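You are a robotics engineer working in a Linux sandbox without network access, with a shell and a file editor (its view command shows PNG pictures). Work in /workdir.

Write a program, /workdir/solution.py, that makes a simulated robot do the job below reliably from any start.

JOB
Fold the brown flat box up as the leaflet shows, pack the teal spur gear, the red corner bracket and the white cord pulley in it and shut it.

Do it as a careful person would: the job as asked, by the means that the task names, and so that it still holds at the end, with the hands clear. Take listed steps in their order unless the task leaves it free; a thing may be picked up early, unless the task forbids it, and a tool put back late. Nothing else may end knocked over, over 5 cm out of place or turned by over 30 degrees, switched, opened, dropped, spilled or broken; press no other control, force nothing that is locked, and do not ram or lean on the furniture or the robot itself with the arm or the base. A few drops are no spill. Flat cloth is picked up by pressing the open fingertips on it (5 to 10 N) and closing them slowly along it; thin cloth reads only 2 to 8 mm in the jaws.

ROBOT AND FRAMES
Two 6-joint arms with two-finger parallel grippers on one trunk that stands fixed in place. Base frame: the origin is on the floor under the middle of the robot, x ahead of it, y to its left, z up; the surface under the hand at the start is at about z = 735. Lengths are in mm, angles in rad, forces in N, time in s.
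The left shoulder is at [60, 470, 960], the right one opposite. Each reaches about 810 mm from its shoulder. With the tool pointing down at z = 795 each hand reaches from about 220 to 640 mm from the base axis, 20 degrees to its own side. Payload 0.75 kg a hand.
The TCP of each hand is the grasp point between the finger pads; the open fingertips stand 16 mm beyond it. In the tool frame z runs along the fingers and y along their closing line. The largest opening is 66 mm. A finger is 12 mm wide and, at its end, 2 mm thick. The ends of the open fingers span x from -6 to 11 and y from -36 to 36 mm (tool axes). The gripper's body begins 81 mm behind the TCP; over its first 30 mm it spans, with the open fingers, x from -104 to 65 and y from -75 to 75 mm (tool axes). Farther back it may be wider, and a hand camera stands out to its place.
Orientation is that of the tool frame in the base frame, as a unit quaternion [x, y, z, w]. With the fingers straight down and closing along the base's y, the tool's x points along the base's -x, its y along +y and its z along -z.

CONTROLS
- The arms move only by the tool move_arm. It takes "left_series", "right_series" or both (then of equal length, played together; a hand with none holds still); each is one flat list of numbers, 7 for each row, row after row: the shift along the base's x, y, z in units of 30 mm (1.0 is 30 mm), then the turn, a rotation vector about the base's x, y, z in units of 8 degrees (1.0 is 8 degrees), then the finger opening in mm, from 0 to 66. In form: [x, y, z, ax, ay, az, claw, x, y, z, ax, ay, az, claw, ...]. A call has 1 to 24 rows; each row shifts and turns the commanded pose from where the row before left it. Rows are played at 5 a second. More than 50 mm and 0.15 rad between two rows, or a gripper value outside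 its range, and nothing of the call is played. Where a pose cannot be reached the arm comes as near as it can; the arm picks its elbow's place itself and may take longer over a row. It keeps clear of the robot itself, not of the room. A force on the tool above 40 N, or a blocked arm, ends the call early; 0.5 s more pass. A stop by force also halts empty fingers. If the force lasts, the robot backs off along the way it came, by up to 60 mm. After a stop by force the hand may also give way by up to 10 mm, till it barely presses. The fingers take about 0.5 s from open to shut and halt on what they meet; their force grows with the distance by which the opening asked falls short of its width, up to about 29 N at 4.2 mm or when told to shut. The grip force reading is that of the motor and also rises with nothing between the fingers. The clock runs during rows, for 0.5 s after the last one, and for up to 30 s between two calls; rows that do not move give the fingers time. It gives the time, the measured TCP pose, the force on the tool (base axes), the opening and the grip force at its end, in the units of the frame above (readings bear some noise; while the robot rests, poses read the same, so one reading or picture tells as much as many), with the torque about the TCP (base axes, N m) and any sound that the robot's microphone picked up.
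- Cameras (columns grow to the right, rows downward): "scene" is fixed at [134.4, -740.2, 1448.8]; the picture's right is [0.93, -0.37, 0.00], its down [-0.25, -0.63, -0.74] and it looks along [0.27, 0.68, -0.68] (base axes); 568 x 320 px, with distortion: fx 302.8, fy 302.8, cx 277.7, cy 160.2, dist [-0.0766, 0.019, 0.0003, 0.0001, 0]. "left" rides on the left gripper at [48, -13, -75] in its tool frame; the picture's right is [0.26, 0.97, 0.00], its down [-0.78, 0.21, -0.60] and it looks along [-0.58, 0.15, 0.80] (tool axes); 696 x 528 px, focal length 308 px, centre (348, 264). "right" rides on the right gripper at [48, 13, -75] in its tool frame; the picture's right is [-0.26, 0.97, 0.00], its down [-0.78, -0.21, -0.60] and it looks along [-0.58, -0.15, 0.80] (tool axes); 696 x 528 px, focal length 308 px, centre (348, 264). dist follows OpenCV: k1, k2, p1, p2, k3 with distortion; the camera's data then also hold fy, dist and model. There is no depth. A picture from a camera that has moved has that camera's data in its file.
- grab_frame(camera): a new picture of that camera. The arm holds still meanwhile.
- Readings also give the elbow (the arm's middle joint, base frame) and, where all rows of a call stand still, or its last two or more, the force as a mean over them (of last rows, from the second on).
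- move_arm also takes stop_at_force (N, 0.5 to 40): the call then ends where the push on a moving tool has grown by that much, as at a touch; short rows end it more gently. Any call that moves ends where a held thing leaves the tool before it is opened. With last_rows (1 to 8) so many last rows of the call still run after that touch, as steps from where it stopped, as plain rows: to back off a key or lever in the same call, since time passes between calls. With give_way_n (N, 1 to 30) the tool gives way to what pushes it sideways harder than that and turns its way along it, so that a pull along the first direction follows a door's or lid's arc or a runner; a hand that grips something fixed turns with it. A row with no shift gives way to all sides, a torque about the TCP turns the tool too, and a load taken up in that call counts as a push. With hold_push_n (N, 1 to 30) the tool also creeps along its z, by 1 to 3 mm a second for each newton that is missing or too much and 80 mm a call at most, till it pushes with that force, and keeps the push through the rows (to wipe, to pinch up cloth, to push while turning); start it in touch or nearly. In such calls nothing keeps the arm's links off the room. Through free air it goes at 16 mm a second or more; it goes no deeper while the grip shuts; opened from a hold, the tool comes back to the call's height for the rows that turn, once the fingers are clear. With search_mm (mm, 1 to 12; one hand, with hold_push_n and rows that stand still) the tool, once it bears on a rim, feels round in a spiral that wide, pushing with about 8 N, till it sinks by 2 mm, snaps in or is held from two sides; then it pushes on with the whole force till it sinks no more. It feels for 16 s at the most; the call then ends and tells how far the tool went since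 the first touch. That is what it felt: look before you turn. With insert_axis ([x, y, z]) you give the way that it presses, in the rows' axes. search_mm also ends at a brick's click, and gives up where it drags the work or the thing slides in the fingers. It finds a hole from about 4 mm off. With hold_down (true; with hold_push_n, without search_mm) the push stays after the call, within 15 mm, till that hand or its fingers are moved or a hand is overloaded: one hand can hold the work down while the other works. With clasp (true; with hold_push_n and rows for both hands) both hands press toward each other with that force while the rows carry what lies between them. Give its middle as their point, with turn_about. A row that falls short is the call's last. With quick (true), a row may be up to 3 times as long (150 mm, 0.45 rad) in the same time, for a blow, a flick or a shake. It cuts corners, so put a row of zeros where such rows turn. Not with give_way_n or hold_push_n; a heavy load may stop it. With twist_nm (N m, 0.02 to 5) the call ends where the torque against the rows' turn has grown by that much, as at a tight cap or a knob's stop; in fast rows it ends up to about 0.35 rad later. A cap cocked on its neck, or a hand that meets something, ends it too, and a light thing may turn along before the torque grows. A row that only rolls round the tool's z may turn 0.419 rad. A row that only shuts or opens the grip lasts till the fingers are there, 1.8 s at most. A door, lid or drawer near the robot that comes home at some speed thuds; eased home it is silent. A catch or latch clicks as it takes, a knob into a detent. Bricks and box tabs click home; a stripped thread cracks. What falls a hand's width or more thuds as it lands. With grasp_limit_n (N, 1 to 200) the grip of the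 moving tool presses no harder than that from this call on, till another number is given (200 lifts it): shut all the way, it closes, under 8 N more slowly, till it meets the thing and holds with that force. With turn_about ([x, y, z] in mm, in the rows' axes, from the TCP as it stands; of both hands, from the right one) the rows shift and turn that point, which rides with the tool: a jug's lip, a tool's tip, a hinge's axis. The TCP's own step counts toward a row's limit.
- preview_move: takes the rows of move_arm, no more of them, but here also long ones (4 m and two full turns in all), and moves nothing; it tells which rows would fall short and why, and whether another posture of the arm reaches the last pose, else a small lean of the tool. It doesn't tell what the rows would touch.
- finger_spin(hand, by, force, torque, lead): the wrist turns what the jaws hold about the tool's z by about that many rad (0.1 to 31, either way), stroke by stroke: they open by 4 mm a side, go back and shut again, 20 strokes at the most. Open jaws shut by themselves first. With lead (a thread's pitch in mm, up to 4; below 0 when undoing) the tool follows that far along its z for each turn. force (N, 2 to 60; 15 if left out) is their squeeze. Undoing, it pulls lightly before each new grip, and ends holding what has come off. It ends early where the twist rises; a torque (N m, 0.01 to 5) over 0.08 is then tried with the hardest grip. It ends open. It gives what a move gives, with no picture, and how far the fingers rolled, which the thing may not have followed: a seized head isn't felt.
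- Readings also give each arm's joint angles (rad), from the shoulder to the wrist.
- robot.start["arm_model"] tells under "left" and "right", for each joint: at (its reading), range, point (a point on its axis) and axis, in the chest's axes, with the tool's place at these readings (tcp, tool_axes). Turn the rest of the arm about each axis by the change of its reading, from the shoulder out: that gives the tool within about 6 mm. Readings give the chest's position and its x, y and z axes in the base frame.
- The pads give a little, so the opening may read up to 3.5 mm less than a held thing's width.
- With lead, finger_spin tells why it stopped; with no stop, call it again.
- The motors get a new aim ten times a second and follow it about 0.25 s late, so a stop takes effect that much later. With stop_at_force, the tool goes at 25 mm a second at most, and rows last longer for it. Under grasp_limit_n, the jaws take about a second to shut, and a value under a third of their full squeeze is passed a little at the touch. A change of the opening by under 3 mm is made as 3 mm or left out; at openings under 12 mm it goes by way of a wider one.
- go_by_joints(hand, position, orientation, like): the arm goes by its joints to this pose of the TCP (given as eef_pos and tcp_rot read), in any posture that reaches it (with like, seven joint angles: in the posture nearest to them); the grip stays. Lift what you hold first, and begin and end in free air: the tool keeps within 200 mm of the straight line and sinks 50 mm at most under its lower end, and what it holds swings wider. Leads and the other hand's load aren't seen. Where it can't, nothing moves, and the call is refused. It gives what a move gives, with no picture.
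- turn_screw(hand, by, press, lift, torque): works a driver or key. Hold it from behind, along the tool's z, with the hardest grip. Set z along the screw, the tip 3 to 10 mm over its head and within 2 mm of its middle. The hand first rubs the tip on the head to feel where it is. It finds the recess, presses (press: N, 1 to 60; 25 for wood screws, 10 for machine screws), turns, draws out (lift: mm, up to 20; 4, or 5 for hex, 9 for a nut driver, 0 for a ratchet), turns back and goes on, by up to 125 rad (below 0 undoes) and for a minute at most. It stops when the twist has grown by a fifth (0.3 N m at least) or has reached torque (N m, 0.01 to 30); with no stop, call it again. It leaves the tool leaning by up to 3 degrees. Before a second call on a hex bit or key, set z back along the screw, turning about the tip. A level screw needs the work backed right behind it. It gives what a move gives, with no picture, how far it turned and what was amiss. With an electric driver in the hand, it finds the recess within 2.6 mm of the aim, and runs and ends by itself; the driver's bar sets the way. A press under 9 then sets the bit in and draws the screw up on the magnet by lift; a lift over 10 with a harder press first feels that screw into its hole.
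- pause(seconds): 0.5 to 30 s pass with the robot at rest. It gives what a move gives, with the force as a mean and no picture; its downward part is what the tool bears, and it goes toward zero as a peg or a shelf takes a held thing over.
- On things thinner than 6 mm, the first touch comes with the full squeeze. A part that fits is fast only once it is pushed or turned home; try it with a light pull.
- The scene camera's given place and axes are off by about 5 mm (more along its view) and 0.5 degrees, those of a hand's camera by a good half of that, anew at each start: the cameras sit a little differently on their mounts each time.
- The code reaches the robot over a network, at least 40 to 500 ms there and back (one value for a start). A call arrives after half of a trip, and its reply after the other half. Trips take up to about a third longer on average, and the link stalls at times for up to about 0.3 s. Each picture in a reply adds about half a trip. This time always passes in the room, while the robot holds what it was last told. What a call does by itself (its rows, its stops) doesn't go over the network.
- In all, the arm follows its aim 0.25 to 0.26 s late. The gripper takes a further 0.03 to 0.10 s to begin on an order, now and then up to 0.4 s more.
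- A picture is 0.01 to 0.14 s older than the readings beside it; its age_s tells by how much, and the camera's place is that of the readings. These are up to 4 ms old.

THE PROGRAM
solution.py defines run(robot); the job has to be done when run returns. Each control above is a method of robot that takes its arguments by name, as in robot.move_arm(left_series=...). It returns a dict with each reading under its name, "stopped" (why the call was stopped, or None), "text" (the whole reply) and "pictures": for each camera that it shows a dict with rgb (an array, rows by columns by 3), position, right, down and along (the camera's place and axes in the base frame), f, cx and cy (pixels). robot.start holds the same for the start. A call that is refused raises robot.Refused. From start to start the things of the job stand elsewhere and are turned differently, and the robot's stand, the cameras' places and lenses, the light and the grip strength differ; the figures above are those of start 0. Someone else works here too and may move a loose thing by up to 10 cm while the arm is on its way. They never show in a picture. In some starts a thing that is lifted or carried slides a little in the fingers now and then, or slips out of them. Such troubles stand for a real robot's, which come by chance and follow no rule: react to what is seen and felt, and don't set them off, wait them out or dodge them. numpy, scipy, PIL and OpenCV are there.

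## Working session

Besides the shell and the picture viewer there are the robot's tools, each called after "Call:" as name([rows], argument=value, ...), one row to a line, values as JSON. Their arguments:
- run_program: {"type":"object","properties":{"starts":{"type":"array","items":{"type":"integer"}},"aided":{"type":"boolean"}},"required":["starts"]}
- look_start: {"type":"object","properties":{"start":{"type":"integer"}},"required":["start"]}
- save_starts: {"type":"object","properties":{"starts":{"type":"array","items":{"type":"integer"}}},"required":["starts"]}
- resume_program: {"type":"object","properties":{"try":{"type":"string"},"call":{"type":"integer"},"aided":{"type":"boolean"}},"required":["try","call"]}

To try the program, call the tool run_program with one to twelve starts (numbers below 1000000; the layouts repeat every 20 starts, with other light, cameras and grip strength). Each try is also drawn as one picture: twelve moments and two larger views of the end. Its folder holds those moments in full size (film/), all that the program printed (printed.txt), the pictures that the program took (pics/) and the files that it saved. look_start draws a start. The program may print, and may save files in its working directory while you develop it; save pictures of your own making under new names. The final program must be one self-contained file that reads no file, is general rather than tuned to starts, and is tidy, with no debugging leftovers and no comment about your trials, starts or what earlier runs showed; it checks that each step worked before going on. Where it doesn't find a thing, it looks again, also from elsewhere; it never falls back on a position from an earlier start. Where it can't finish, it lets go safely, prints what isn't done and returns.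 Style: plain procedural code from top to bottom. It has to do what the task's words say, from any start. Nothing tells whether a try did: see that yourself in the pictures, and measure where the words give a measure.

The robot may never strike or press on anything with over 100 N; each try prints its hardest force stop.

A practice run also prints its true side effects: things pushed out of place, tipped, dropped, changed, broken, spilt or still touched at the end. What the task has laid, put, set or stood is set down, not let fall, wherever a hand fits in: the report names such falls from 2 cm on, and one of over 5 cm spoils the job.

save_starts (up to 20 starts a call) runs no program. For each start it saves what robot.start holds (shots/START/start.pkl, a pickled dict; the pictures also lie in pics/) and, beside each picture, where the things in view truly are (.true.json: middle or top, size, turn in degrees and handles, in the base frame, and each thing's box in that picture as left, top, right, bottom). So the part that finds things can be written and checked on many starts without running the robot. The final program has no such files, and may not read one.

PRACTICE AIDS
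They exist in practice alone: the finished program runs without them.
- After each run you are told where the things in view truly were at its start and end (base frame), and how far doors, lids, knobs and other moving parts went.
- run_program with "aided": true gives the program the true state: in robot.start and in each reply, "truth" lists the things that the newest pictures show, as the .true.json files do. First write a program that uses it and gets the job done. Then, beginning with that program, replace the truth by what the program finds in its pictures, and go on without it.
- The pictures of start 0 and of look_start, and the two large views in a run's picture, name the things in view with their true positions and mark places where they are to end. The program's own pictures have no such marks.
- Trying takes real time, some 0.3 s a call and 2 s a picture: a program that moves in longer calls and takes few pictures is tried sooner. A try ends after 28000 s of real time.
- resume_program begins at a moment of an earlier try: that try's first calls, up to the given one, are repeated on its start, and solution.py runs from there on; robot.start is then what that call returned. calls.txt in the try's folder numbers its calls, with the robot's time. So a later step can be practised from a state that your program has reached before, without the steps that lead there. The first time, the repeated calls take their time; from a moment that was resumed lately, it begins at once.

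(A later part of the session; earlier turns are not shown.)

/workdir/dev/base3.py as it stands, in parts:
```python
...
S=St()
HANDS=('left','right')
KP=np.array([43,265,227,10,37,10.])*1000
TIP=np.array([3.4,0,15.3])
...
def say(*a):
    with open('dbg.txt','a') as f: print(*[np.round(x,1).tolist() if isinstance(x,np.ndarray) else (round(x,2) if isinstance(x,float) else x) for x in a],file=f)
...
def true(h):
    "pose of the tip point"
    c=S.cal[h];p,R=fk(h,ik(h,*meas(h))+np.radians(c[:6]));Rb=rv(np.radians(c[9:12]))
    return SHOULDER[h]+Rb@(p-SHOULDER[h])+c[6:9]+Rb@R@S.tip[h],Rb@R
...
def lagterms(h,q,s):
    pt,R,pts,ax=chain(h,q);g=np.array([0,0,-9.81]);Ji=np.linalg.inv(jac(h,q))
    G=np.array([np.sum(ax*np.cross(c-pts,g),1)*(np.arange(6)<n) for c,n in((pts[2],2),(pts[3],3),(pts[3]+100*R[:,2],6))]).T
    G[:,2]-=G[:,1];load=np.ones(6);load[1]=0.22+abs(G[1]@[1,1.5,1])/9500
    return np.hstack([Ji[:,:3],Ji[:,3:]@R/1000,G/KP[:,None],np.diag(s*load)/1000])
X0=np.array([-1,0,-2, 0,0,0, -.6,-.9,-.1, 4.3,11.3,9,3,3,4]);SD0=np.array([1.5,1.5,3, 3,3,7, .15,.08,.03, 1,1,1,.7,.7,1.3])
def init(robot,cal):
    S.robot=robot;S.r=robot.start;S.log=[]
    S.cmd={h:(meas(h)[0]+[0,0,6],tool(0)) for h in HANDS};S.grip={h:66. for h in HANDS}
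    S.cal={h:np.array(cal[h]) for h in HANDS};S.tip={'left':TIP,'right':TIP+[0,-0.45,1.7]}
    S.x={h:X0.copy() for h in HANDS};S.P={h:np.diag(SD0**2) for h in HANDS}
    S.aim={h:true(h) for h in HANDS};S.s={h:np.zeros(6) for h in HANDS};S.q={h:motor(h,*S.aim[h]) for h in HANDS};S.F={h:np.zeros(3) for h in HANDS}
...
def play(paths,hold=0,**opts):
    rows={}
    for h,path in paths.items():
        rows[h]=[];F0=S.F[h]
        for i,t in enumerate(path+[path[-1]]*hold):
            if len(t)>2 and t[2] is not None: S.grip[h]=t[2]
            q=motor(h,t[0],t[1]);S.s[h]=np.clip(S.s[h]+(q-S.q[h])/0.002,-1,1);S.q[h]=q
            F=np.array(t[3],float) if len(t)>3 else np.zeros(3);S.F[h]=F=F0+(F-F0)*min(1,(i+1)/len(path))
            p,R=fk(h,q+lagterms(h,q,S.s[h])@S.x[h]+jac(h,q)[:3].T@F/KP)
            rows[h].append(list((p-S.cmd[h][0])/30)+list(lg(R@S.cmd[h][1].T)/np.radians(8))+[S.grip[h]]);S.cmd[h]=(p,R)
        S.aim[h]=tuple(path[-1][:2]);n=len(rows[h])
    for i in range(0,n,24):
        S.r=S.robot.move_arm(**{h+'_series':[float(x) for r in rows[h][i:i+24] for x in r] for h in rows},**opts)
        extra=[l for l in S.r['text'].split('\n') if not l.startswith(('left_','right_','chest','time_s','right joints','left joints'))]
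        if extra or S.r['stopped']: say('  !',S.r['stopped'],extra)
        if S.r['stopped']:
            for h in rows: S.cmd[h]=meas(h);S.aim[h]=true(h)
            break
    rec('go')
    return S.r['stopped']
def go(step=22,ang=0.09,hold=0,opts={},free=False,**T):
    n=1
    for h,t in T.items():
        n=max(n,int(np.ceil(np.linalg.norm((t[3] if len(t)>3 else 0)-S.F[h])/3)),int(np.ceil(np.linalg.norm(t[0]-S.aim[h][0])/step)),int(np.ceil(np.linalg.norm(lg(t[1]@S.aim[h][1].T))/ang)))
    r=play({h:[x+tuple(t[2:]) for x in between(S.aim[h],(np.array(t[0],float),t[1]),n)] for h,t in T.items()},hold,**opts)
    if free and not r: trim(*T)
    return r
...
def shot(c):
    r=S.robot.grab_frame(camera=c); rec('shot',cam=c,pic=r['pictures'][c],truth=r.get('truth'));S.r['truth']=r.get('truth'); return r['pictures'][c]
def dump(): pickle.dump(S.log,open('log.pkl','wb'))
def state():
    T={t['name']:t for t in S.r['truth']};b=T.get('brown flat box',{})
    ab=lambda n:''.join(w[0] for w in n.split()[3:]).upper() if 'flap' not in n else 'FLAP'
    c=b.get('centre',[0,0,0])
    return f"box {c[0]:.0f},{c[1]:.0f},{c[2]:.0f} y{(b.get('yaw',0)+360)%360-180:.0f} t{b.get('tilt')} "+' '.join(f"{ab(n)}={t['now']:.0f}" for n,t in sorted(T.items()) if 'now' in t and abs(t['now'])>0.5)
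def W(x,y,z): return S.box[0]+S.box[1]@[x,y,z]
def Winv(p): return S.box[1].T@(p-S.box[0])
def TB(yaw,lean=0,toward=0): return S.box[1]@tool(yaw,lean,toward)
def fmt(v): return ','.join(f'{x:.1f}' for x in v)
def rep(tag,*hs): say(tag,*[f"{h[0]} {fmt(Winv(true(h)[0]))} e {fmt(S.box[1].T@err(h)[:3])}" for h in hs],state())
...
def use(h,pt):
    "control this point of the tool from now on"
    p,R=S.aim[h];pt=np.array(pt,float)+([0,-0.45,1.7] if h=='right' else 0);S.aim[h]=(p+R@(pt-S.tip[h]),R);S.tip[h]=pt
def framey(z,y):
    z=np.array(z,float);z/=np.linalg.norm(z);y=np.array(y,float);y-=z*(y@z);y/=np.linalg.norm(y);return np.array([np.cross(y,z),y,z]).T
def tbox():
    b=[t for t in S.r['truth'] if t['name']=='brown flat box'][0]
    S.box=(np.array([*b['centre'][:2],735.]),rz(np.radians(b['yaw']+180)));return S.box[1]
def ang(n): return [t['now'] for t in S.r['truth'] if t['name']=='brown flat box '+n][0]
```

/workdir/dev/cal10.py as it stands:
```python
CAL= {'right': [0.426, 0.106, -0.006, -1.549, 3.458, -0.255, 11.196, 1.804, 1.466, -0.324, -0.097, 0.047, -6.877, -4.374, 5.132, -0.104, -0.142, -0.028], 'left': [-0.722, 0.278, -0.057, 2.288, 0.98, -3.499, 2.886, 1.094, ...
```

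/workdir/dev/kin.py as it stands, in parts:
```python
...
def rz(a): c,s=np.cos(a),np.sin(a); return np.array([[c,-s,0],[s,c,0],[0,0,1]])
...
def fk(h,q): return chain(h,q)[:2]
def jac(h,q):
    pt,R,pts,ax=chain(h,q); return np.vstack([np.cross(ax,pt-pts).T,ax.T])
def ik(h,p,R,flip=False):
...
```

Call:
run_program(starts=[10], aided=true)

```text
start 10: the program ran to its end; ended at 77 s after 40 calls; force stops 0; side effects: none; picture: runs/014_start10/film.png
truly, at the start (base frame, mm): brown flat box middle [340.0, -31.0, 736.0], turned -168.0 degrees; teal spur gear middle [476.0, 249.0, 743.0], turned -40.0 degrees; brown flat box inside top [340.0, -33.0, 738.0], turned -168.0 degrees; red corner bracket middle [373.0, 292.0, 743.0], turned 169.0 degrees; white cord pulley middle [249.0, 208.0, 743.0], turned -43.0 degrees; brown flat box back wall middle [363.0, -142.0, 736.0], turned to -0.0 degrees (shut 90.0, open 0.0); brown flat box right side middle [224.0, -56.0, 736.0], turned to 0.0 degrees (shut 90.0, open 0.0); brown flat box left side middle [455.0, -7.0, 736.0], turned to 0.0 degrees (shut 90.0, open 0.0); brown flat box right back ear middle [248.0, -166.0, 736.0], turned to 0.0 degrees (shut 90.0, open 0.0); brown flat box left back ear middle [479.0, -117.0, 736.0], turned to 0.0 degrees (shut 90.0, open 0.0); brown flat box front wall middle [316.0, 79.0, 736.0], turned to -0.0 degrees (shut 90.0, open 0.0); brown flat box lid middle [386.0, -248.0, 736.0], turned to 0.0 degrees (shut 90.0, open 0.0); brown flat box wall top middle [310.0, 109.0, 736.0], turned to -0.0 degrees (shut 90.0, open 0.0); brown flat box right front ear middle [201.0, 54.0, 736.0], turned to -0.0 degrees (shut 90.0, open 0.0); brown flat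 box left front ear middle [432.0, 103.0, 736.0], turned to -0.0 degrees (shut 90.0, open 0.0); brown flat box right lid wing middle [281.0, -274.0, 736.0], turned to 0.0 degrees (shut 90.0, open 0.0)
truly, at the end (base frame, mm): brown flat box middle [340.0, -31.0, 736.0], turned -168.0 degrees; teal spur gear middle [476.0, 249.0, 743.0], turned -40.0 degrees; brown flat box inside top [340.0, -33.0, 738.0], turned -168.0 degrees; red corner bracket middle [373.0, 292.0, 743.0], turned 169.0 degrees; white cord pulley middle [249.0, 208.0, 743.0], turned -43.0 degrees; brown flat box left front ear middle [432.0, 103.0, 736.0], turned to -0.0 degrees (shut 90.0, open 0.0); brown flat box lid flap middle [407.0, -349.0, 736.0], turned to 0.0 degrees (shut 90.0, open 0.0); brown flat box inner wall middle [304.0, 137.0, 736.0], turned to -0.0 degrees (shut 90.0, open 0.0); brown flat box wall top middle [310.0, 109.0, 736.0], turned to -0.0 degrees (shut 90.0, open 0.0); brown flat box front wall middle [316.0, 79.0, 736.0], turned to -0.0 degrees (shut 90.0, open 0.0); brown flat box left side middle [455.0, -7.0, 736.0], turned to 0.0 degrees (shut 90.0, open 0.0); brown flat box left lid wing middle [492.0, -229.0, 736.0], turned to 0.0 degrees (shut 90.0, open 0.0); brown flat box lid middle [386.0, -248.0, 736.0], turned to 0.0 degrees (shut 90.0, open 0.0); brown flat box right lid wing middle [281.0, -274.0, 736.0], turned to 0.0 degrees (shut 90.0, open 0.0); brown flat box left back ear middle [479.0, -117.0, 736.0], turned to 0.0 degrees (shut 90.0, open 0.0); brown flat box right front ear middle [201.0, 54.0, 736.0], turned to -0.0 degrees (shut 90.0, open 0.0)
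truly, parts that move: brown flat box back wall turns from 90 (shut) to 0 (open) degrees: -0 at the start, -0 to -0 on the way, -0 at the end; brown flat box right side turns from 90 (shut) to 0 (open) degrees: 0 at the start, 0 to 0 on the way, 0 at the end; brown flat box left side turns from 90 (shut) to 0 (open) degrees: 0 at the start, 0 to 0 on the way, 0 at the end; brown flat box right back ear turns from 90 (shut) to 0 (open) degrees: 0 at the start, 0 to 0 on the way, 0 at the end; brown flat box left back ear turns from 90 (shut) to 0 (open) degrees: 0 at the start, 0 to 0 on the way, 0 at the end; brown flat box front wall turns from 90 (shut) to 0 (open) degrees: -0 at the start, -0 to -0 on the way, -0 at the end; brown flat box lid turns from 90 (shut) to 0 (open) degrees: 0 at the start, 0 to 0 on the way, 0 at the end; brown flat box wall top turns from 90 (shut) to 0 (open) degrees: -0 at the start, -0 to -0 on the way, -0 at the end
```

```bash
cd /workdir; cat $(ls -d runs/* | tail -1)/dbg.txt | tr -d "' "
```

```text
(0,0,-10)(l,2.0,-0.0,1.2,-2.3,-5.9,6.3,[1.4,-1.3,11.9])(r,0.5,-1.3,-0.1,-3.0,-4.6,5.3,[-4.6,-0.6,14.2])
(0,0,-22)(l,2.0,0.1,1.1,1.7,-7.1,4.7,[4.9,-6.2,22.2])(r,0.2,-0.7,0.0,-6.9,-8.7,3.6,[3.7,-0.5,16.5])
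(4,0,-22)(l,1.7,0.0,1.4,-7.3,2.7,20.6,[-3.0,-4.8,21.7])(r,-0.1,-1.8,0.2,-6.0,-8.5,-2.5,[-1.3,-2.9,23.1])
(-4,0,-22)(l,2.1,0.2,1.0,11.2,-14.7,-8.7,[12.2,-4.0,19.3])(r,0.4,-0.8,0.1,-9.5,-13.1,0.5,[10.2,0.1,17.3])
(0,4,-22)(l,2.6,-1.7,1.5,-11.7,-6.6,16.6,[-2.3,-6.5,19.0])(r,0.6,-1.8,-0.1,2.7,-11.9,-10.2,[6.6,-7.6,19.9])
(0,-4,-22)(l,2.3,-1.3,1.4,4.2,-16.9,-9.6,[7.2,4.3,24.2])(r,0.4,-0.1,0.4,-2.2,-14.7,-1.3,[1.4,3.0,18.1])
(7,0,-22)(l,2.1,-1.8,1.7,-13.9,3.0,24.5,[-9.7,-4.0,22.4])(r,0.0,-1.8,0.1,-4.5,-12.9,-1.8,[-5.4,0.2,21.6])
(-7,0,-22)(l,3.3,-1.1,1.2,12.3,-28.3,-21.0,[15.1,0.5,19.5])(r,2.3,-0.1,0.1,3.8,-24.5,-1.3,[12.3,-1.7,16.7])
(0,7,-22)(l,3.3,-3.0,1.3,-24.6,-4.2,26.4,[-4.3,-11.1,20.7])(r,2.4,-2.9,0.0,-5.5,-20.6,-15.3,[4.4,-11.4,26.5])
(0,-7,-22)(l,3.0,-2.4,1.3,7.6,-28.6,-14.9,[5.2,11.3,29.0])(r,2.3,0.5,0.6,-2.3,-18.6,-1.5,[5.1,8.2,17.5])
(5,5,-22)(l,2.9,-3.4,1.8,-34.9,7.9,39.3,[-5.5,-14.5,25.8])(r,2.5,-2.1,0.2,0.1,-16.5,-9.0,[-5.7,-9.2,25.0])
(-5,-5,-22)(l,3.0,-2.3,1.1,17.8,-34.7,-32.9,[15.0,8.1,23.2])(r,2.7,0.4,0.6,-9.0,-21.3,0.5,[6.9,6.1,18.8])
(0,0,-22)(l,3.1,-2.9,1.4,0.9,-19.8,-5.2,[1.0,-0.3,24.7])(r,2.3,-0.5,0.5,-0.4,-20.9,-2.7,[-1.3,-3.0,20.9])
(0,0,-10)(l,2.9,-2.9,1.4,-8.3,-12.3,4.4,[-0.3,1.3,16.3])(r,2.5,-1.5,-0.3,-0.8,-14.6,-2.7,[-4.3,-2.5,17.1])
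(0,0,0)(l,3.1,-3.0,1.2,-10.9,-13.6,6.3,[-3.6,2.8,7.7])(r,-1.8,-2.7,-0.8,-5.2,10.0,0.3,[-4.2,-0.4,4.7])
(0,0,-10)(l,-2.7,-1.3,0.8,-19.9,27.8,29.7,[0.3,-1.9,13.0])(r,-2.6,-0.0,0.3,23.0,14.7,-29.7,[0.7,1.5,12.4])
(0,0,-22)(l,-2.4,-0.9,0.5,-50.4,65.5,77.1,[4.5,-9.1,23.4])(r,-2.8,0.1,1.0,55.5,28.5,-68.3,[4.8,4.2,22.5])
(4,0,-22)(l,-2.6,-1.1,0.6,-49.3,68.0,79.0,[-10.5,-5.8,27.0])(r,-2.9,-0.1,0.9,55.8,27.7,-66.2,[0.5,3.0,24.2])
(-4,0,-22)(l,-2.2,-0.7,0.3,-53.0,69.3,87.6,[9.1,-8.0,21.6])(r,-2.6,0.3,1.0,65.7,31.0,-85.0,[11.6,7.4,20.8])
(0,4,-22)(l,-2.2,-1.4,0.7,-65.7,81.5,109.3,[-2.6,-13.6,25.2])(r,-2.6,-0.9,0.5,56.9,28.6,-78.3,[4.7,-3.6,22.9])
(0,-4,-22)(l,-2.5,-0.6,0.4,-44.5,56.7,75.0,[2.4,2.4,25.9])(r,-2.8,0.9,1.2,70.9,26.3,-83.3,[-1.0,13.3,24.3])
(7,0,-22)(l,-2.9,-1.3,0.9,-46.6,63.9,75.1,[-10.0,-7.1,29.5])(r,-3.3,-0.2,0.8,46.3,24.0,-53.7,[-9.2,2.3,27.3])
(-7,0,-22)(l,-2.0,-0.7,0.2,-56.0,66.7,90.6,[12.2,-6.5,20.7])(r,-1.2,0.9,0.9,79.9,28.6,-108.4,[13.3,6.4,20.8])
(0,7,-22)(l,-2.1,-3.7,1.1,-81.3,92.4,130.7,[-0.5,-20.6,26.3])(r,-1.1,-0.8,0.5,49.2,21.2,-76.6,[1.2,-10.9,25.1])
(0,-7,-22)(l,-2.7,-2.5,0.7,-31.3,44.8,53.9,[-1.6,12.0,27.5])(r,-1.7,2.2,1.4,71.2,28.3,-91.0,[-0.1,18.0,25.8])
(5,5,-22)(l,-2.9,-4.0,1.1,-73.5,78.0,103.7,[-7.4,-17.4,28.8])(r,-1.6,-0.4,0.6,36.0,13.3,-47.1,[-7.4,-7.2,28.0])
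(-5,-5,-22)(l,-2.5,-2.4,0.5,-41.9,50.5,70.6,[11.3,5.8,23.4])(r,-1.2,2.1,1.4,84.8,28.2,-114.1,[5.0,15.8,25.5])
(0,0,-22)(l,-2.6,-3.1,0.9,-53.4,61.3,81.2,[7.3,-10.5,23.9])(r,-1.2,0.7,1.0,70.4,24.9,-95.9,[2.2,4.2,25.6])
(0,0,-10)(l,-2.8,-3.5,0.7,-30.4,34.2,48.1,[-3.7,0.9,14.8])(r,-0.9,0.9,0.2,34.1,11.2,-47.7,[-3.9,1.6,13.6])
(0,0,0)(l,-4.6,0.3,-0.8,2.5,16.1,4.7,[-1.3,1.6,2.1])(r,-4.2,0.4,-0.6,5.0,11.3,-1.8,[-2.0,-0.3,2.8])
```

```bash
cd /workdir; cat > tmp/s6.py <<'E'
import pickle,glob,sys,numpy as np
exec(open('dev/kin.py').read());exec(open('dev/base3.py').read())
from scipy.optimize import least_squares
np.set_printoptions(precision=1,suppress=True,linewidth=200)
D=[]
for l in pickle.load(open('runs/014_start10/log.pkl','rb')):
    if 'F' not in l or l['F'][2]==0: continue
    for h in HANDS:
        r=l['r'];q=ik(h,np.array(r[h+'_eef_pos']),Rot.from_quat(r[h+'_tcp_rot']).as_matrix());qc=ik(h,*l['cmd'][h])
        e=qc-q-lagterms(h,q,np.zeros(6))@X0;J=jac(h,q);J[:3]/=1000
        d=fk(h,q)[1]@np.array([3.4,0,15.3])/1000;Jv=J[:3]+np.cross(J[3:].T,d).T
        D.append((e,Jv,np.array(r[h+'_wrist_force']),h,l['F']))
def res(x,out=False):
    o=[];Fs=[]
    for e,Jv,w,h,F0 in D:
        sd=np.array([3,8,6,3,3,4])/1000
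        A=Jv.T/x[:,None]/sd[:,None];F=np.linalg.lstsq(A,e/sd,rcond=None)[0];Fs.append(F)
        o.append(np.r_[A@F-e/sd,(F+w)/4])
    return np.array(Fs) if out else np.ravel(o)
s=least_squares(res,[43,265,227,10,37,10.]);print(s.x,s.fun.reshape(-1,9).std(0))
for (e,Jv,w,h,F0),F in list(zip(D,res(s.x,True)))[::3]: print(h,F0,F,-w,e*1000)
E
python3 tmp/s6.py
```

```text
[ 82.6 178.1 221.9  43.   90.1  25.8] [0.7 0.6 1.2 5.1 0.4 4.1 0.9 0.5 0.8]
left (0, 0, -10) [ -0.1   0.4 -10.9] [ -1.4   1.3 -11.9] [-1.2 31.1 14.  -0.2  5.   1.1]
right (0, 0, -22) [ -3.2   0.3 -19.3] [ -3.7   0.5 -16.5] [  5.7  54.3  26.2 -22.4  27.4  24.5]
left (-4, 0, -22) [-12.9   3.8 -13.3] [-12.2   4.  -19.3] [34.7 57.4 31.5 13.8 35.4  6.9]
right (0, 4, -22) [  0.8   8.3 -21.8] [ -6.6   7.6 -19.9] [43.6 54.  28.1 24.3 21.1 -4.4]
left (7, 0, -22) [ 11.6   3.1 -20.9] [  9.7   4.  -22.4] [-56.8  51.5  12.7 -35.   -6.5   4.5]
right (-7, 0, -22) [ -7.9   2.2 -20.1] [-12.3   1.7 -16.7] [ 13.9  61.4  44.3  47.8  37.8 -39.7]
left (0, -7, -22) [  1.3 -16.6 -25.7] [ -5.2 -11.3 -29. ] [ 73.1  50.7  20.5  36.4 -19.7  11.8]
right (5, 5, -22) [ 15.3  10.7 -28.6] [  5.7   9.2 -25. ] [46.2 52.2 14.3 11.3 -4.8  7.1]
left (0, 0, -22) [ -1.    1.  -18.8] [ -1.    0.3 -24.7] [  6.3  56.4  23.3 -12.8  10.8   8. ]
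right (0, 0, -10) [ 14.2   2.6 -21.7] [  4.3   2.5 -17.1] [ 1.3 37.4  9.1 16.8 -9.6 -9.2]
left (0, 0, -22) [ -0.9   6.8 -21.9] [ -4.5   9.1 -23.4] [-27.5  62.6  24.9 -58.2  -0.   -4.2]
right (4, 0, -22) [  6.3  -3.7 -22. ] [ -0.5  -3.  -24.2] [-27.1  56.2  18.9 -21.9 -21.8   1.6]
left (0, 4, -22) [  1.4  14.1 -22. ] [  2.6  13.6 -25.2] [-71.   64.6  34.6 -83.4  -1.4   0.5]
right (0, -4, -22) [  0.1 -12.1 -23. ] [  1.  -13.3 -24.3] [-68.8  58.6  32.7 -52.1 -23.4 -10.6]
left (-7, 0, -22) [-12.9   6.3 -18.4] [-12.2   6.5 -20.7] [ 21.3  65.9  42.1 -44.2  28.8  -5. ]
right (0, 7, -22) [  2.5  10.3 -22.1] [ -1.2  10.9 -25.1] [54.5 58.8 29.5 -1.6  4.7  5.6]
left (5, 5, -22) [ 13.2  13.2 -25.2] [  7.4  17.4 -28.8] [-113.9   61.7   28.   -89.5  -29.9  -10.5]
right (-5, -5, -22) [ -6.8 -14.3 -24. ] [ -5.  -15.8 -25.5] [-75.1  63.5  44.6 -72.3 -13.9  -4. ]
left (0, 0, -10) [ 2.8 -0.6 -9.3] [  3.7  -0.9 -14.8] [-10.1  33.7  12.4 -10.1  -8.3   0.1]
```

```bash
cd /workdir; cat > tmp/s6.py <<'E'
import pickle,glob,sys,numpy as np
exec(open('dev/kin.py').read());exec(open('dev/base3.py').read())
from scipy.optimize import least_squares
np.set_printoptions(precision=1,suppress=True,linewidth=200)
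D=[]
for l in pickle.load(open('runs/014_start10/log.pkl','rb')):
    if 'F' not in l or l['F'][2]==0: continue
    for h in HANDS:
        r=l['r'];q=ik(h,np.array(r[h+'_eef_pos']),Rot.from_quat(r[h+'_tcp_rot']).as_matrix());qc=ik(h,*l['cmd'][h])
        e=qc-q-lagterms(h,q,np.zeros(6))@X0;J=jac(h,q);J[:3]/=1000
        d=fk(h,q)[1]@np.array([3.4,0,15.3])/1000;Jv=J[:3]+np.cross(J[3:].T,d).T
        D.append((e,Jv,np.array(r[h+'_wrist_force']),h,l['F'],q,J,np.array(r[h+'_ft_torque'])))
for name,sel in (('L1',D[0:28:2]),('R1',D[1:28:2]),('L2',D[28::2]),('R2',D[29::2])):
    print(name,sel[0][5])
    E=np.array([d[0] for d in sel]);T=np.array([-d[6].T@np.r_[d[2],d[7]] for d in sel])
    print('  slope',np.array([np.polyfit(E[:,j],T[:,j],1)[0] for j in range(6)]),'corr',np.array([np.corrcoef(E[:,j],T[:,j])[0,1]*100 for j in range(6)]),'thru0',(E*T).sum(0)/(E*E).sum(0))
    def res(x):
        o=[]
        for e,Jv,w,*_ in sel:
            sd=np.array([3,8,6,3,3,9])/1000
            A=Jv.T/np.r_[x[:5],20][:,None]/sd[:,None];A=np.vstack([A,np.eye(3)/4]);y=np.r_[(e-np.r_[0,0,0,x[5:7]/1000,0])/sd,-w/4];F=np.linalg.lstsq(A,y,rcond=None)[0]
            o.append(A@F-y)
        return np.r_[np.ravel(o),x[5:7]/4]
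    s=least_squares(res,[80,200,200,30,60,0,0]);print('  ',s.x,s.fun[:-2].reshape(-1,9).std(0))
E
python3 tmp/s6.py
```

```text
L1 [ 0.7  0.7  1.6 -0.   0.7  0. ]
  slope [ 78.5 205.1 223.8  51.8  62.7  35. ] corr [99.7 84.1 84.  99.2 90.1 54.3] thru0 [ 78.5 218.9 277.6  51.6  80.1  11.4]
   [ 80.4 217.4 271.3  42.9  70.2  -3.6  -6. ] [0.7 0.2 0.4 1.4 0.2 0.4 0.6 0.5 0.2]
R1 [ 0.1  0.5  2.   0.2  0.1 -0.1]
  slope [ 62.3 191.5 244.    2.6  68.1  -0.4] corr [97.7 87.3 93.5 34.5 93.6 -9.3] thru0 [ 64.2 179.6 227.9   2.2 103.5   0.2]
   [  4.2 174.8 212.    0.9  91.8  32.7  -4.5] [0.8 1.4 1.7 3.4 4.1 3.4 0.9 1.2 0.5]
L2 [ 0.5  0.8  1.5  0.6  0.9 -0.6]
  slope [ 82.  226.7 252.   50.3  83.7  28.2] corr [99.6 96.1 91.3 98.9 91.2 48.9] thru0 [ 80.6 214.  263.9  54.3  81.4  50.5]
   [ 86.3 214.6 267.3  44.   88.7   6.4  -2.5] [0.4 0.4 0.8 0.6 0.4 0.4 0.7 0.4 0.4]
R2 [-0.1  0.7  1.8  0.8  0.6 -0.9]
  slope [ 85.3 238.2 207.   42.   84.8   9.1] corr [99.5 97.3 88.4 97.7 96.4 16.5] thru0 [ 83.3 191.6 207.1  50.4  77.8  10.4]
   [ 78.5 192.4 221.9  35.1  84.7  13.8  -2.4] [0.5 0.7 1.3 0.9 0.4 0.5 0.5 0.3 0.5]
```

```bash
cd /workdir
python3 - <<'E'
s=open('/workdir/dev/base3.py').read()
s=s.replace("KP=np.array([43,265,227,10,37,10.])*1000","KP=np.array([82,210,245,43,82,20.])*1000")
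s=s.replace("G/KP[:,None]","G/np.array([43,265,227,10,37,10.])[:,None]/1000")
s=s.replace("jac(h,q)[:3].T@F/KP","jac(h,q).T@np.r_[F,np.cross(t[1]@S.tip[h],F)]/KP")
open('/workdir/dev/base3.py','w').write(s)
E
cat > dev/e6.py <<'E'
def run(robot):
  init(robot,CAL);B=tbox()
  try:
    Rr=TB(60,15,60);Rl=B@framey([-0.17,-0.55,-1],[1,0,0])
    g=66;Y=30
    use('left',(8.7,g/2,15.3))
    for a,b in (((100,140,140),(0,-150,130)),((150,80,80),(-40,-60,80))):
        go(free=True,step=15,left=(W(*a),Rl,g),right=(W(*b),Rr,0))
    for N in (3,5,8):
      B=tbox()
      for a,b in (((160,Y,30),(-50,Y,30)),((149,Y,12),(-50,Y,12))):
        go(free=True,step=15,left=(W(*a),Rl,g),right=(W(*b),Rr,0))
      go(step=3,right=(W(-50,Y,4.3),Rr),left=(W(149,Y,0.5),Rl))
      go(right=(W(-50,Y,4.3),Rr,0,B@[0,0,-20]),left=(W(149,Y,0.5),Rl,g,[0,0,-3]));rep('press',*HANDS)
      shot('scene')
      for x,z,f,d in ((144,.5,N,3),(144,.5,N,0),(144,3,N,0),(144,6,N,0),(143,9,N,0),(143,12,N,0),(142,15,N,0),(141,18,N,0),(139,22,N,0),(137,26,N-1,0),(134,31,N-2,0)):
        go(step=3,left=(W(x,Y,z),Rl,g,B@[-f,0,-d]));rep((x,z,f,d),'left')
        if ang('left side')<1 and z>5: break
      if ang('left side')>5: break
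      go(left=(W(140,Y,30),Rl,g),right=(W(-50,Y,4.3),Rr,0))
    shot('left');shot('right')
    go(left=(W(160,Y,30),Rl,g),right=(W(-50,Y,4.3),Rr,0,B@[0,0,-15]))
    for t in (2,5,20):
        S.r=robot.pause(seconds=t);say(state())
  finally: dump()
E
cat dev/kin.py dev/base3.py dev/cal10.py dev/e6.py > solution.py
```

```text
(no output)
```

Call:
run_program(starts=[10], aided=true)

```text
start 10: the program ran to its end; ended at 78 s after 42 calls; force stops 0; side effects: order box is still touched; picture: runs/015_start10/film.png
truly, at the start (base frame, mm): brown flat box middle [340.0, -31.0, 736.0], turned -168.0 degrees; teal spur gear middle [476.0, 249.0, 743.0], turned -40.0 degrees; brown flat box inside top [340.0, -33.0, 738.0], turned -168.0 degrees; red corner bracket middle [373.0, 292.0, 743.0], turned 169.0 degrees; white cord pulley middle [249.0, 208.0, 743.0], turned -43.0 degrees; brown flat box back wall middle [363.0, -142.0, 736.0], turned to -0.0 degrees (shut 90.0, open 0.0); brown flat box right side middle [224.0, -56.0, 736.0], turned to 0.0 degrees (shut 90.0, open 0.0); brown flat box left side middle [455.0, -7.0, 736.0], turned to 0.0 degrees (shut 90.0, open 0.0); brown flat box right back ear middle [248.0, -166.0, 736.0], turned to 0.0 degrees (shut 90.0, open 0.0); brown flat box left back ear middle [479.0, -117.0, 736.0], turned to 0.0 degrees (shut 90.0, open 0.0); brown flat box front wall middle [316.0, 79.0, 736.0], turned to -0.0 degrees (shut 90.0, open 0.0); brown flat box lid middle [386.0, -248.0, 736.0], turned to 0.0 degrees (shut 90.0, open 0.0); brown flat box wall top middle [310.0, 109.0, 736.0], turned to -0.0 degrees (shut 90.0, open 0.0); brown flat box right front ear middle [201.0, 54.0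, 736.0], turned to -0.0 degrees (shut 90.0, open 0.0); brown flat box left front ear middle [432.0, 103.0, 736.0], turned to -0.0 degrees (shut 90.0, open 0.0); brown flat box right lid wing middle [281.0, -274.0, 736.0], turned to 0.0 degrees (shut 90.0, open 0.0)
truly, at the end (base frame, mm): brown flat box middle [338.0, -31.0, 736.0], turned -168.0 degrees; brown flat box inside top [339.0, -33.0, 738.0], turned -168.0 degrees; red corner bracket middle [373.0, 292.0, 743.0], turned 169.0 degrees; white cord pulley middle [249.0, 208.0, 743.0], turned -43.0 degrees; brown flat box left side middle [454.0, -6.0, 736.0], turned to 0.0 degrees (shut 90.0, open 0.0); brown flat box right side middle [223.0, -56.0, 737.0], turned to 0.0 degrees (shut 90.0, open 0.0); brown flat box left front ear middle [429.0, 104.0, 737.0], turned to 0.1 degrees (shut 90.0, open 0.0); brown flat box front wall middle [314.0, 79.0, 737.0], turned to 0.0 degrees (shut 90.0, open 0.0); brown flat box right front ear middle [199.0, 53.0, 737.0], turned to 0.0 degrees (shut 90.0, open 0.0); brown flat box wall top middle [308.0, 109.0, 737.0], turned to -0.0 degrees (shut 90.0, open 0.0); brown flat box left back ear middle [478.0, -116.0, 737.0], turned to 0.0 degrees (shut 90.0, open 0.0); brown flat box inner wall middle [301.0, 137.0, 737.0], turned to -0.0 degrees (shut 90.0, open 0.0); brown flat box back wall middle [363.0, -142.0, 736.0], turned to 0.0 degrees (shut 90.0, open 0.0); brown flat box right back ear middle [247.0, -166.0, 737.0], turned to 0.0 degrees (shut 90.0, open 0.0); brown flat box lid middle [386.0, -247.0, 737.0], turned to -0.0 degrees (shut 90.0, open 0.0); brown flat box left lid wing middle [492.0, -228.0, 737.0], turned to 0.0 degrees (shut 90.0, open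 0.0)
truly, parts that move: brown flat box back wall turns from 90 (shut) to 0 (open) degrees: -0 at the start, -0 to -0 on the way, 0 at the end; brown flat box right side turns from 90 (shut) to 0 (open) degrees: 0 at the start, 0 to 0 on the way, 0 at the end; brown flat box left side turns from 90 (shut) to 0 (open) degrees: 0 at the start, 0 to 8.4 on the way, 0 at the end; brown flat box right back ear turns from 90 (shut) to 0 (open) degrees: 0 at the start, 0 to 0 on the way, 0 at the end; brown flat box left back ear turns from 90 (shut) to 0 (open) degrees: 0 at the start, 0 to 0 on the way, 0 at the end; brown flat box front wall turns from 90 (shut) to 0 (open) degrees: -0 at the start, -0 to -0 on the way, 0 at the end; brown flat box lid turns from 90 (shut) to 0 (open) degrees: 0 at the start, 0 to 0 on the way, -0 at the end; brown flat box wall top turns from 90 (shut) to 0 (open) degrees: -0 at the start, -0 to -0 on the way, -0 at the end
```

```bash
cd /workdir; cat $(ls -d runs/* | tail -1)/dbg.txt
```

```text
press l 149.7,27.4,0.3 e -0.7,2.6,0.2 r -48.9,33.5,4.0 e -1.1,-3.5,0.3 box 340,-31,736 y12 t0 
(144, 0.5, 3, 3) l 144.3,29.8,0.3 e -0.3,0.2,0.2 box 340,-31,736 y12 t0 
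(144, 0.5, 3, 0) l 144.2,30.0,0.6 e -0.2,0.0,-0.1 box 340,-31,736 y12 t0 
(144, 3, 3, 0) l 144.4,30.1,3.0 e -0.4,-0.1,0.0 box 340,-31,736 y12 t0 LS=2
(144, 6, 3, 0) l 144.0,30.1,4.9 e 0.0,-0.1,1.1 box 340,-31,736 y12 t0 LS=5
(143, 9, 3, 0) l 139.2,29.4,8.7 e 3.8,0.6,0.3 box 340,-31,736 y12 t0 
press l 149.6,28.6,0.4 e -0.6,1.4,0.1 r -50.2,33.8,4.0 e 0.2,-3.8,0.3 box 340,-32,736 y12 t0 
(144, 0.5, 5, 3) l 144.0,30.7,0.6 e -0.0,-0.7,-0.1 box 339,-32,736 y12 t0 
(144, 0.5, 5, 0) l 143.7,30.8,0.7 e 0.3,-0.8,-0.2 box 339,-32,736 y12 t0 
(144, 3, 5, 0) l 143.0,31.8,2.3 e 1.0,-1.8,0.7 box 339,-32,736 y12 t0 LS=2
(144, 6, 5, 0) l 142.8,31.9,3.9 e 1.2,-1.9,2.1 box 339,-31,736 y12 t0 LS=4
(143, 9, 5, 0) l 142.4,32.1,6.5 e 0.6,-2.1,2.5 box 338,-31,736 y12 t0 LS=7
(143, 12, 5, 0) l 142.1,32.3,8.8 e 0.9,-2.3,3.2 box 338,-31,736 y12 t0 LS=8
(142, 15, 5, 0) l 117.4,20.5,12.4 e 24.6,9.5,2.6 box 338,-31,736 y12 t0 
press l 150.5,27.9,0.3 e -1.5,2.1,0.2 r -52.1,31.1,3.9 e 2.1,-1.1,0.4 box 338,-31,736 y12 t0 
(144, 0.5, 8, 3) l 143.5,30.6,0.5 e 0.5,-0.6,0.0 box 338,-31,736 y12 t0 
(144, 0.5, 8, 0) l 143.5,30.7,0.6 e 0.5,-0.7,-0.1 box 338,-31,736 y12 t0 
(144, 3, 8, 0) l 118.1,19.5,3.3 e 25.9,10.5,-0.3 box 338,-31,736 y12 t0 
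(144, 6, 8, 0) l 111.6,17.1,3.5 e 32.4,12.9,2.5 box 338,-31,736 y12 t0 
box 338,-31,736 y12 t0 
box 338,-31,736 y12 t0 
box 338,-31,736 y12 t0 
```

```bash
cd /workdir
cat > dev/e9.py <<'E'
def run(robot):
  init(robot,CAL);B=tbox()
  try:
    Rl=TB(-70,28,-55);Y=-55;g=66
    use('right',(3.4,g/2,15.3))
    mk=lambda a,b:B@framey([-np.tan(np.radians(a)),np.tan(np.radians(b)),-1],[1,0,0])@rz(np.pi)
    use('right',(3.4,-g/2,15.3))
    for a,b in (((-60,60,140),(140,-150,130)),((-70,0,60),(150,Y,60)),((-70,-40,15),(150,Y,40))):
        go(free=True,step=15,left=(W(*a),Rl,0),right=(W(*b),mk(0,0),g))
    go(step=3,left=(W(-70,-40,4.5),Rl));go(left=(W(-70,-40,4.5),Rl,0,[0,0,-25]));shot('scene')
    for a,b,N in ((0,0,5),(0,0,8),(-4,0,5),(-4,0,8),(4,0,8),(12,0,8),(0,0,11),(-8,0,8)):
      tbox();R=mk(a,b)
      for p in ((155,Y,25),(149,Y,10)): go(free=True,step=8,right=(W(*p),R,g))
      go(step=3,right=(W(149,Y,0.5),R));go(right=(W(149,Y,0.5),R,g,[0,0,-3]))
      go(step=2,right=(W(144,Y,0.5),R,g,B@[-N,0,-3]));go(right=(W(144,Y,0.5),R,g,B@[-N,0,0]));rep((a,b,N),'right');o=[]
      for z in range(3,40,3):
        x=91.5+np.sqrt(53**2-z*z)
        go(step=2,right=(W(x,Y,z),R,g,B@[-N,0,0]));p=Winv(true('right')[0]);o.append(f"{z}:{fmt(p)}:{ang('left side'):.1f}")
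        if p[0]<x-9: break
      say('  ',*o)
      go(right=(W(p[0],Y,p[2]+15),R,g));say('   rest',ang('left side'))
      if ang('left side')>3: break
  finally: dump()
E
cat dev/kin.py dev/base3.py dev/cal10.py dev/e9.py > solution.py
```

```text
(no output)
```

Call:
run_program(starts=[10], aided=true)

```text
start 10: the program ran to its end; ended at 98 s after 82 calls; force stops 0; side effects: none; picture: runs/016_start10/film.png
truly, at the start (base frame, mm): brown flat box middle [340.0, -31.0, 736.0], turned -168.0 degrees; teal spur gear middle [476.0, 249.0, 743.0], turned -40.0 degrees; brown flat box inside top [340.0, -33.0, 738.0], turned -168.0 degrees; red corner bracket middle [373.0, 292.0, 743.0], turned 169.0 degrees; white cord pulley middle [249.0, 208.0, 743.0], turned -43.0 degrees; brown flat box back wall middle [363.0, -142.0, 736.0], turned to -0.0 degrees (shut 90.0, open 0.0); brown flat box right side middle [224.0, -56.0, 736.0], turned to 0.0 degrees (shut 90.0, open 0.0); brown flat box left side middle [455.0, -7.0, 736.0], turned to 0.0 degrees (shut 90.0, open 0.0); brown flat box right back ear middle [248.0, -166.0, 736.0], turned to 0.0 degrees (shut 90.0, open 0.0); brown flat box left back ear middle [479.0, -117.0, 736.0], turned to 0.0 degrees (shut 90.0, open 0.0); brown flat box front wall middle [316.0, 79.0, 736.0], turned to -0.0 degrees (shut 90.0, open 0.0); brown flat box lid middle [386.0, -248.0, 736.0], turned to 0.0 degrees (shut 90.0, open 0.0); brown flat box wall top middle [310.0, 109.0, 736.0], turned to -0.0 degrees (shut 90.0, open 0.0); brown flat box right front ear middle [201.0, 54.0, 736.0], turned to -0.0 degrees (shut 90.0, open 0.0); brown flat box left front ear middle [432.0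, 103.0, 736.0], turned to -0.0 degrees (shut 90.0, open 0.0); brown flat box right lid wing middle [281.0, -274.0, 736.0], turned to 0.0 degrees (shut 90.0, open 0.0)
truly, at the end (base frame, mm): brown flat box middle [243.0, -51.0, 737.0], turned -169.0 degrees; teal spur gear middle [476.0, 249.0, 743.0], turned -40.0 degrees; brown flat box inside top [243.0, -52.0, 738.0], turned -169.0 degrees; red corner bracket middle [373.0, 292.0, 743.0], turned 169.0 degrees; white cord pulley middle [249.0, 208.0, 743.0], turned -43.0 degrees; brown flat box left side middle [359.0, -28.0, 737.0], turned to 0.1 degrees (shut 90.0, open 0.0); brown flat box left back ear middle [381.0, -138.0, 737.0], turned to 0.0 degrees (shut 90.0, open 0.0); brown flat box back wall middle [265.0, -162.0, 737.0], turned to -0.0 degrees (shut 90.0, open 0.0); brown flat box front wall middle [221.0, 60.0, 737.0], turned to 0.0 degrees (shut 90.0, open 0.0); brown flat box left lid wing middle [392.0, -250.0, 737.0], turned to 0.0 degrees (shut 90.0, open 0.0); brown flat box left front ear middle [337.0, 83.0, 737.0], turned to 0.0 degrees (shut 90.0, open 0.0); brown flat box lid middle [286.0, -268.0, 736.0], turned to 0.0 degrees (shut 90.0, open 0.0); brown flat box wall top middle [215.0, 90.0, 737.0], turned to 0.0 degrees (shut 90.0, open 0.0); brown flat box inner wall middle [209.0, 118.0, 737.0], turned to 0.0 degrees (shut 90.0, open 0.0); brown flat box right lid wing middle [181.0, -292.0, 737.0], turned to 0.0 degrees (shut 90.0, open 0.0); brown flat box lid flap middle [307.0, -369.0, 737.0], turned to 0.0 degrees (shut 90.0, open 0.0)
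truly, parts that move: brown flat box back wall turns from 90 (shut) to 0 (open) degrees: -0 at the start, -0 to 0.1 on the way, -0 at the end; brown flat box right side turns from 90 (shut) to 0 (open) degrees: 0 at the start, -0.1 to 0 on the way, -0.1 at the end; brown flat box left side turns from 90 (shut) to 0 (open) degrees: 0 at the start, 0 to 0.1 on the way, 0.1 at the end; brown flat box right back ear turns from 90 (shut) to 0 (open) degrees: 0 at the start, 0 to 0 on the way, 0 at the end; brown flat box left back ear turns from 90 (shut) to 0 (open) degrees: 0 at the start, 0 to 0 on the way, 0 at the end; brown flat box front wall turns from 90 (shut) to 0 (open) degrees: -0 at the start, -0 to -0 on the way, 0 at the end; brown flat box lid turns from 90 (shut) to 0 (open) degrees: 0 at the start, -0.1 to 0 on the way, 0 at the end; brown flat box wall top turns from 90 (shut) to 0 (open) degrees: -0 at the start, -0 to -0 on the way, 0 at the end
```

```bash
cd /workdir; cat $(ls -d runs/* | tail -1)/dbg.txt
```

```text
  ! None ["left hand out of reach, approached as far as the arm can: row 5 (row 5: the arm would meet the robot's body; short by 10.0 mm and 0.0 rad)"]
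  ! None ["left hand out of reach, approached as far as the arm can: row 1 (row 1: the arm would meet the robot's body; short by 8.0 mm and 0.0 rad)"]
  ! None ["left hand out of reach, approached as far as the arm can: row 1 (row 1: the arm would meet the robot's body; short by 7.0 mm and 0.017 rad)"]
(0, 0, 5) r 131.3,-46.0,2.0 e 12.7,-9.0,-1.5 box 326,-32,737 y13 t0 
   3:131.7,-44.6,4.5:0.0
   rest 0.0
(0, 0, 8) r 125.8,-38.4,0.9 e 18.2,-16.6,-0.4 box 304,-30,736 y15 t0 
   3:126.5,-37.9,5.5:-0.0
   rest -0.0
(-4, 0, 5) r 137.7,-46.9,7.6 e 6.3,-8.1,-7.1 box 296,-28,737 y16 t0 
   3:133.3,-43.3,8.6:0.0
   rest 0.0
(-4, 0, 8) r 134.8,-46.3,6.9 e 9.2,-8.7,-6.4 box 283,-27,736 y16 t0 
   3:126.4,-38.8,6.6:0.0
   rest 0.0
(4, 0, 8) r 129.8,-43.5,0.3 e 14.2,-11.5,0.2 box 265,-29,737 y18 t0 
   3:125.4,-41.0,1.1:-0.0
   rest -0.0
(12, 0, 8) r 136.3,-49.2,0.7 e 7.7,-5.8,-0.2 box 251,-33,737 y19 t0 
   3:130.4,-43.6,3.0:-0.0
   rest -0.0
(0, 0, 11) r 135.2,-50.5,1.6 e 8.8,-4.5,-1.1 box 244,-44,737 y13 t0 
   3:132.0,-51.3,1.5:-0.0
   rest 0.1
(-8, 0, 8) r 145.5,-51.3,13.2 e -1.5,-3.7,-12.7 box 242,-50,737 y11 t0 
   3:143.8,-52.1,12.7:0.1 6:143.0,-52.4,12.3:0.1 9:141.9,-52.8,12.5:0.1 12:139.6,-54.6,12.2:0.1 15:138.6,-56.1,12.9:0.1 18:137.6,-57.6,13.6:0.1 21:136.5,-59.0,14.1:0.1 24:135.5,-60.6,15.2:0.1 27:134.3,-62.4,17.2:0.1 30:133.2,-64.3,18.8:0.1 33:132.0,-65.7,21.4:0.1 36:130.9,-67.3,23.3:0.1 39:122.2,-63.1,31.2:0.1
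   rest 0.1
```

```bash
cd /workdir
sed -i 's/Rl=TB(-70,28,-55)/Rl=TB(-85,25,-85)/; s/(-70,0,60)/(-35,0,60)/; s/(-70,-40,/(-35,-40,/g' dev/e9.py; cat dev/kin.py dev/base3.py dev/cal10.py dev/e9.py > solution.py
```

```text
(no output)
```

Call:
run_program(starts=[10], aided=true)

```text
start 10: the program crashed; ended at 65 s after 51 calls; force stops 0; side effects: order box is still touched; picture: runs/017_start10/film.png
truly, at the start (base frame, mm): brown flat box middle [340.0, -31.0, 736.0], turned -168.0 degrees; teal spur gear middle [476.0, 249.0, 743.0], turned -40.0 degrees; brown flat box inside top [340.0, -33.0, 738.0], turned -168.0 degrees; red corner bracket middle [373.0, 292.0, 743.0], turned 169.0 degrees; white cord pulley middle [249.0, 208.0, 743.0], turned -43.0 degrees; brown flat box back wall middle [363.0, -142.0, 736.0], turned to -0.0 degrees (shut 90.0, open 0.0); brown flat box right side middle [224.0, -56.0, 736.0], turned to 0.0 degrees (shut 90.0, open 0.0); brown flat box left side middle [455.0, -7.0, 736.0], turned to 0.0 degrees (shut 90.0, open 0.0); brown flat box right back ear middle [248.0, -166.0, 736.0], turned to 0.0 degrees (shut 90.0, open 0.0); brown flat box left back ear middle [479.0, -117.0, 736.0], turned to 0.0 degrees (shut 90.0, open 0.0); brown flat box front wall middle [316.0, 79.0, 736.0], turned to -0.0 degrees (shut 90.0, open 0.0); brown flat box lid middle [386.0, -248.0, 736.0], turned to 0.0 degrees (shut 90.0, open 0.0); brown flat box wall top middle [310.0, 109.0, 736.0], turned to -0.0 degrees (shut 90.0, open 0.0); brown flat box right front ear middle [201.0, 54.0, 736.0], turned to -0.0 degrees (shut 90.0, open 0.0); brown flat box left front ear middle [432.0, 103.0, 736.0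], turned to -0.0 degrees (shut 90.0, open 0.0); brown flat box right lid wing middle [281.0, -274.0, 736.0], turned to 0.0 degrees (shut 90.0, open 0.0)
truly, at the end (base frame, mm): brown flat box middle [339.0, -34.0, 736.0], turned -168.0 degrees; teal spur gear middle [476.0, 249.0, 743.0], turned -40.0 degrees; red corner bracket middle [373.0, 292.0, 743.0], turned 169.0 degrees; white cord pulley middle [249.0, 208.0, 743.0], turned -43.0 degrees; brown flat box left side middle [455.0, -10.0, 737.0], turned to 0.0 degrees (shut 90.0, open 0.0); brown flat box back wall middle [362.0, -145.0, 737.0], turned to 0.0 degrees (shut 90.0, open 0.0); brown flat box left back ear middle [478.0, -120.0, 737.0], turned to 0.0 degrees (shut 90.0, open 0.0); brown flat box right side middle [224.0, -58.0, 737.0], turned to 0.0 degrees (shut 90.0, open 0.0); brown flat box right back ear middle [246.0, -168.0, 737.0], turned to 0.0 degrees (shut 90.0, open 0.0); brown flat box front wall middle [316.0, 77.0, 737.0], turned to -0.0 degrees (shut 90.0, open 0.0); brown flat box left front ear middle [432.0, 100.0, 737.0], turned to 0.0 degrees (shut 90.0, open 0.0); brown flat box wall top middle [310.0, 106.0, 737.0], turned to -0.0 degrees (shut 90.0, open 0.0); brown flat box left lid wing middle [490.0, -232.0, 737.0], turned to 0.0 degrees (shut 90.0, open 0.0); brown flat box lid middle [384.0, -251.0, 737.0], turned to -0.0 degrees (shut 90.0, open 0.0); brown flat box right lid wing middle [279.0, -276.0, 737.0], turned to 0.0 degrees (shut 90.0, open 0.0); brown flat box inner wall middle [304.0, 135.0, 737.0], turned to -0.0 degrees (shut 90.0, open 0.0)
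truly, parts that move: brown flat box back wall turns from 90 (shut) to 0 (open) degrees: -0 at the start, -0 to -0 on the way, 0 at the end; brown flat box right side turns from 90 (shut) to 0 (open) degrees: 0 at the start, 0 to 0 on the way, 0 at the end; brown flat box left side turns from 90 (shut) to 0 (open) degrees: 0 at the start, 0 to 13.8 on the way, 0 at the end; brown flat box right back ear turns from 90 (shut) to 0 (open) degrees: 0 at the start, 0 to 0 on the way, 0 at the end; brown flat box left back ear turns from 90 (shut) to 0 (open) degrees: 0 at the start, 0 to 0 on the way, 0 at the end; brown flat box front wall turns from 90 (shut) to 0 (open) degrees: -0 at the start, -0 to -0 on the way, -0 at the end; brown flat box lid turns from 90 (shut) to 0 (open) degrees: 0 at the start, 0 to 0 on the way, -0 at the end; brown flat box wall top turns from 90 (shut) to 0 (open) degrees: -0 at the start, -0 to -0 on the way, -0 at the end
Traceback (most recent call last):
  File "solution.py", line 144, in run
    for p in ((155,Y,25),(149,Y,10)): go(free=True,step=8,right=(W(*p),R,g))
                                      ~~^^^^^^^^^^^^^^^^^^^^^^^^^^^^^^^^^^^^
  File "solution.py", line 97, in go
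    r=play({h:[x+tuple(t[2:]) for x in between(S.aim[h],(np.array(t[0],float),t[1]),n)] for h,t in T.items()},hold,**opts)
  File "solution.py", line 79, in play
    q=motor(h,t[0],t[1]);S.s[h]=np.clip(S.s[h]+(q-S.q[h])/0.002,-1,1);S.q[h]=q
  File "solution.py", line 53, in motor
    if q is None: raise RuntimeError(f'unreachable {h} {p}')
                  ^^^^^^^^^^^^^^^^^^^^^^^^^^^^^^^^^^^^^^^^^^
RuntimeError: unreachable right [472.79433505 -58.31391087 783.58315527]
```

```bash
cd /workdir; cat $(ls -d runs/* | tail -1)/dbg.txt
```

```text
(0, 0, 5) r 134.0,-46.7,2.9 e 10.0,-8.3,-2.4 box 340,-32,736 y12 t0 
   3:132.5,-45.2,4.2:-0.0
   rest 0.0
(0, 0, 8) r 132.9,-45.8,2.9 e 11.1,-9.2,-2.4 box 340,-33,736 y12 t0 
   3:127.0,-39.6,4.7:-0.0
   rest -0.0
(-4, 0, 5) r 134.5,-43.3,7.2 e 9.5,-11.7,-6.7 box 340,-33,736 y12 t0 
   3:135.0,-43.0,7.7:0.0
   rest 0.0
(-4, 0, 8) r 137.6,-49.5,7.3 e 6.4,-5.5,-6.8 box 340,-33,736 y12 t0 
   3:127.4,-40.1,6.4:0.0
   rest 0.0
(4, 0, 8) r 143.8,-55.6,1.4 e 0.2,0.6,-0.9 box 340,-33,736 y12 t0 LS=1
   3:143.4,-55.5,6.0:6.2 6:143.5,-55.5,6.3:6.5 9:142.7,-55.8,9.8:10.3 12:142.4,-56.1,11.3:11.9 15:141.6,-56.1,13.1:13.8 18:125.2,-41.9,14.3:0.0
   rest 0.0
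```

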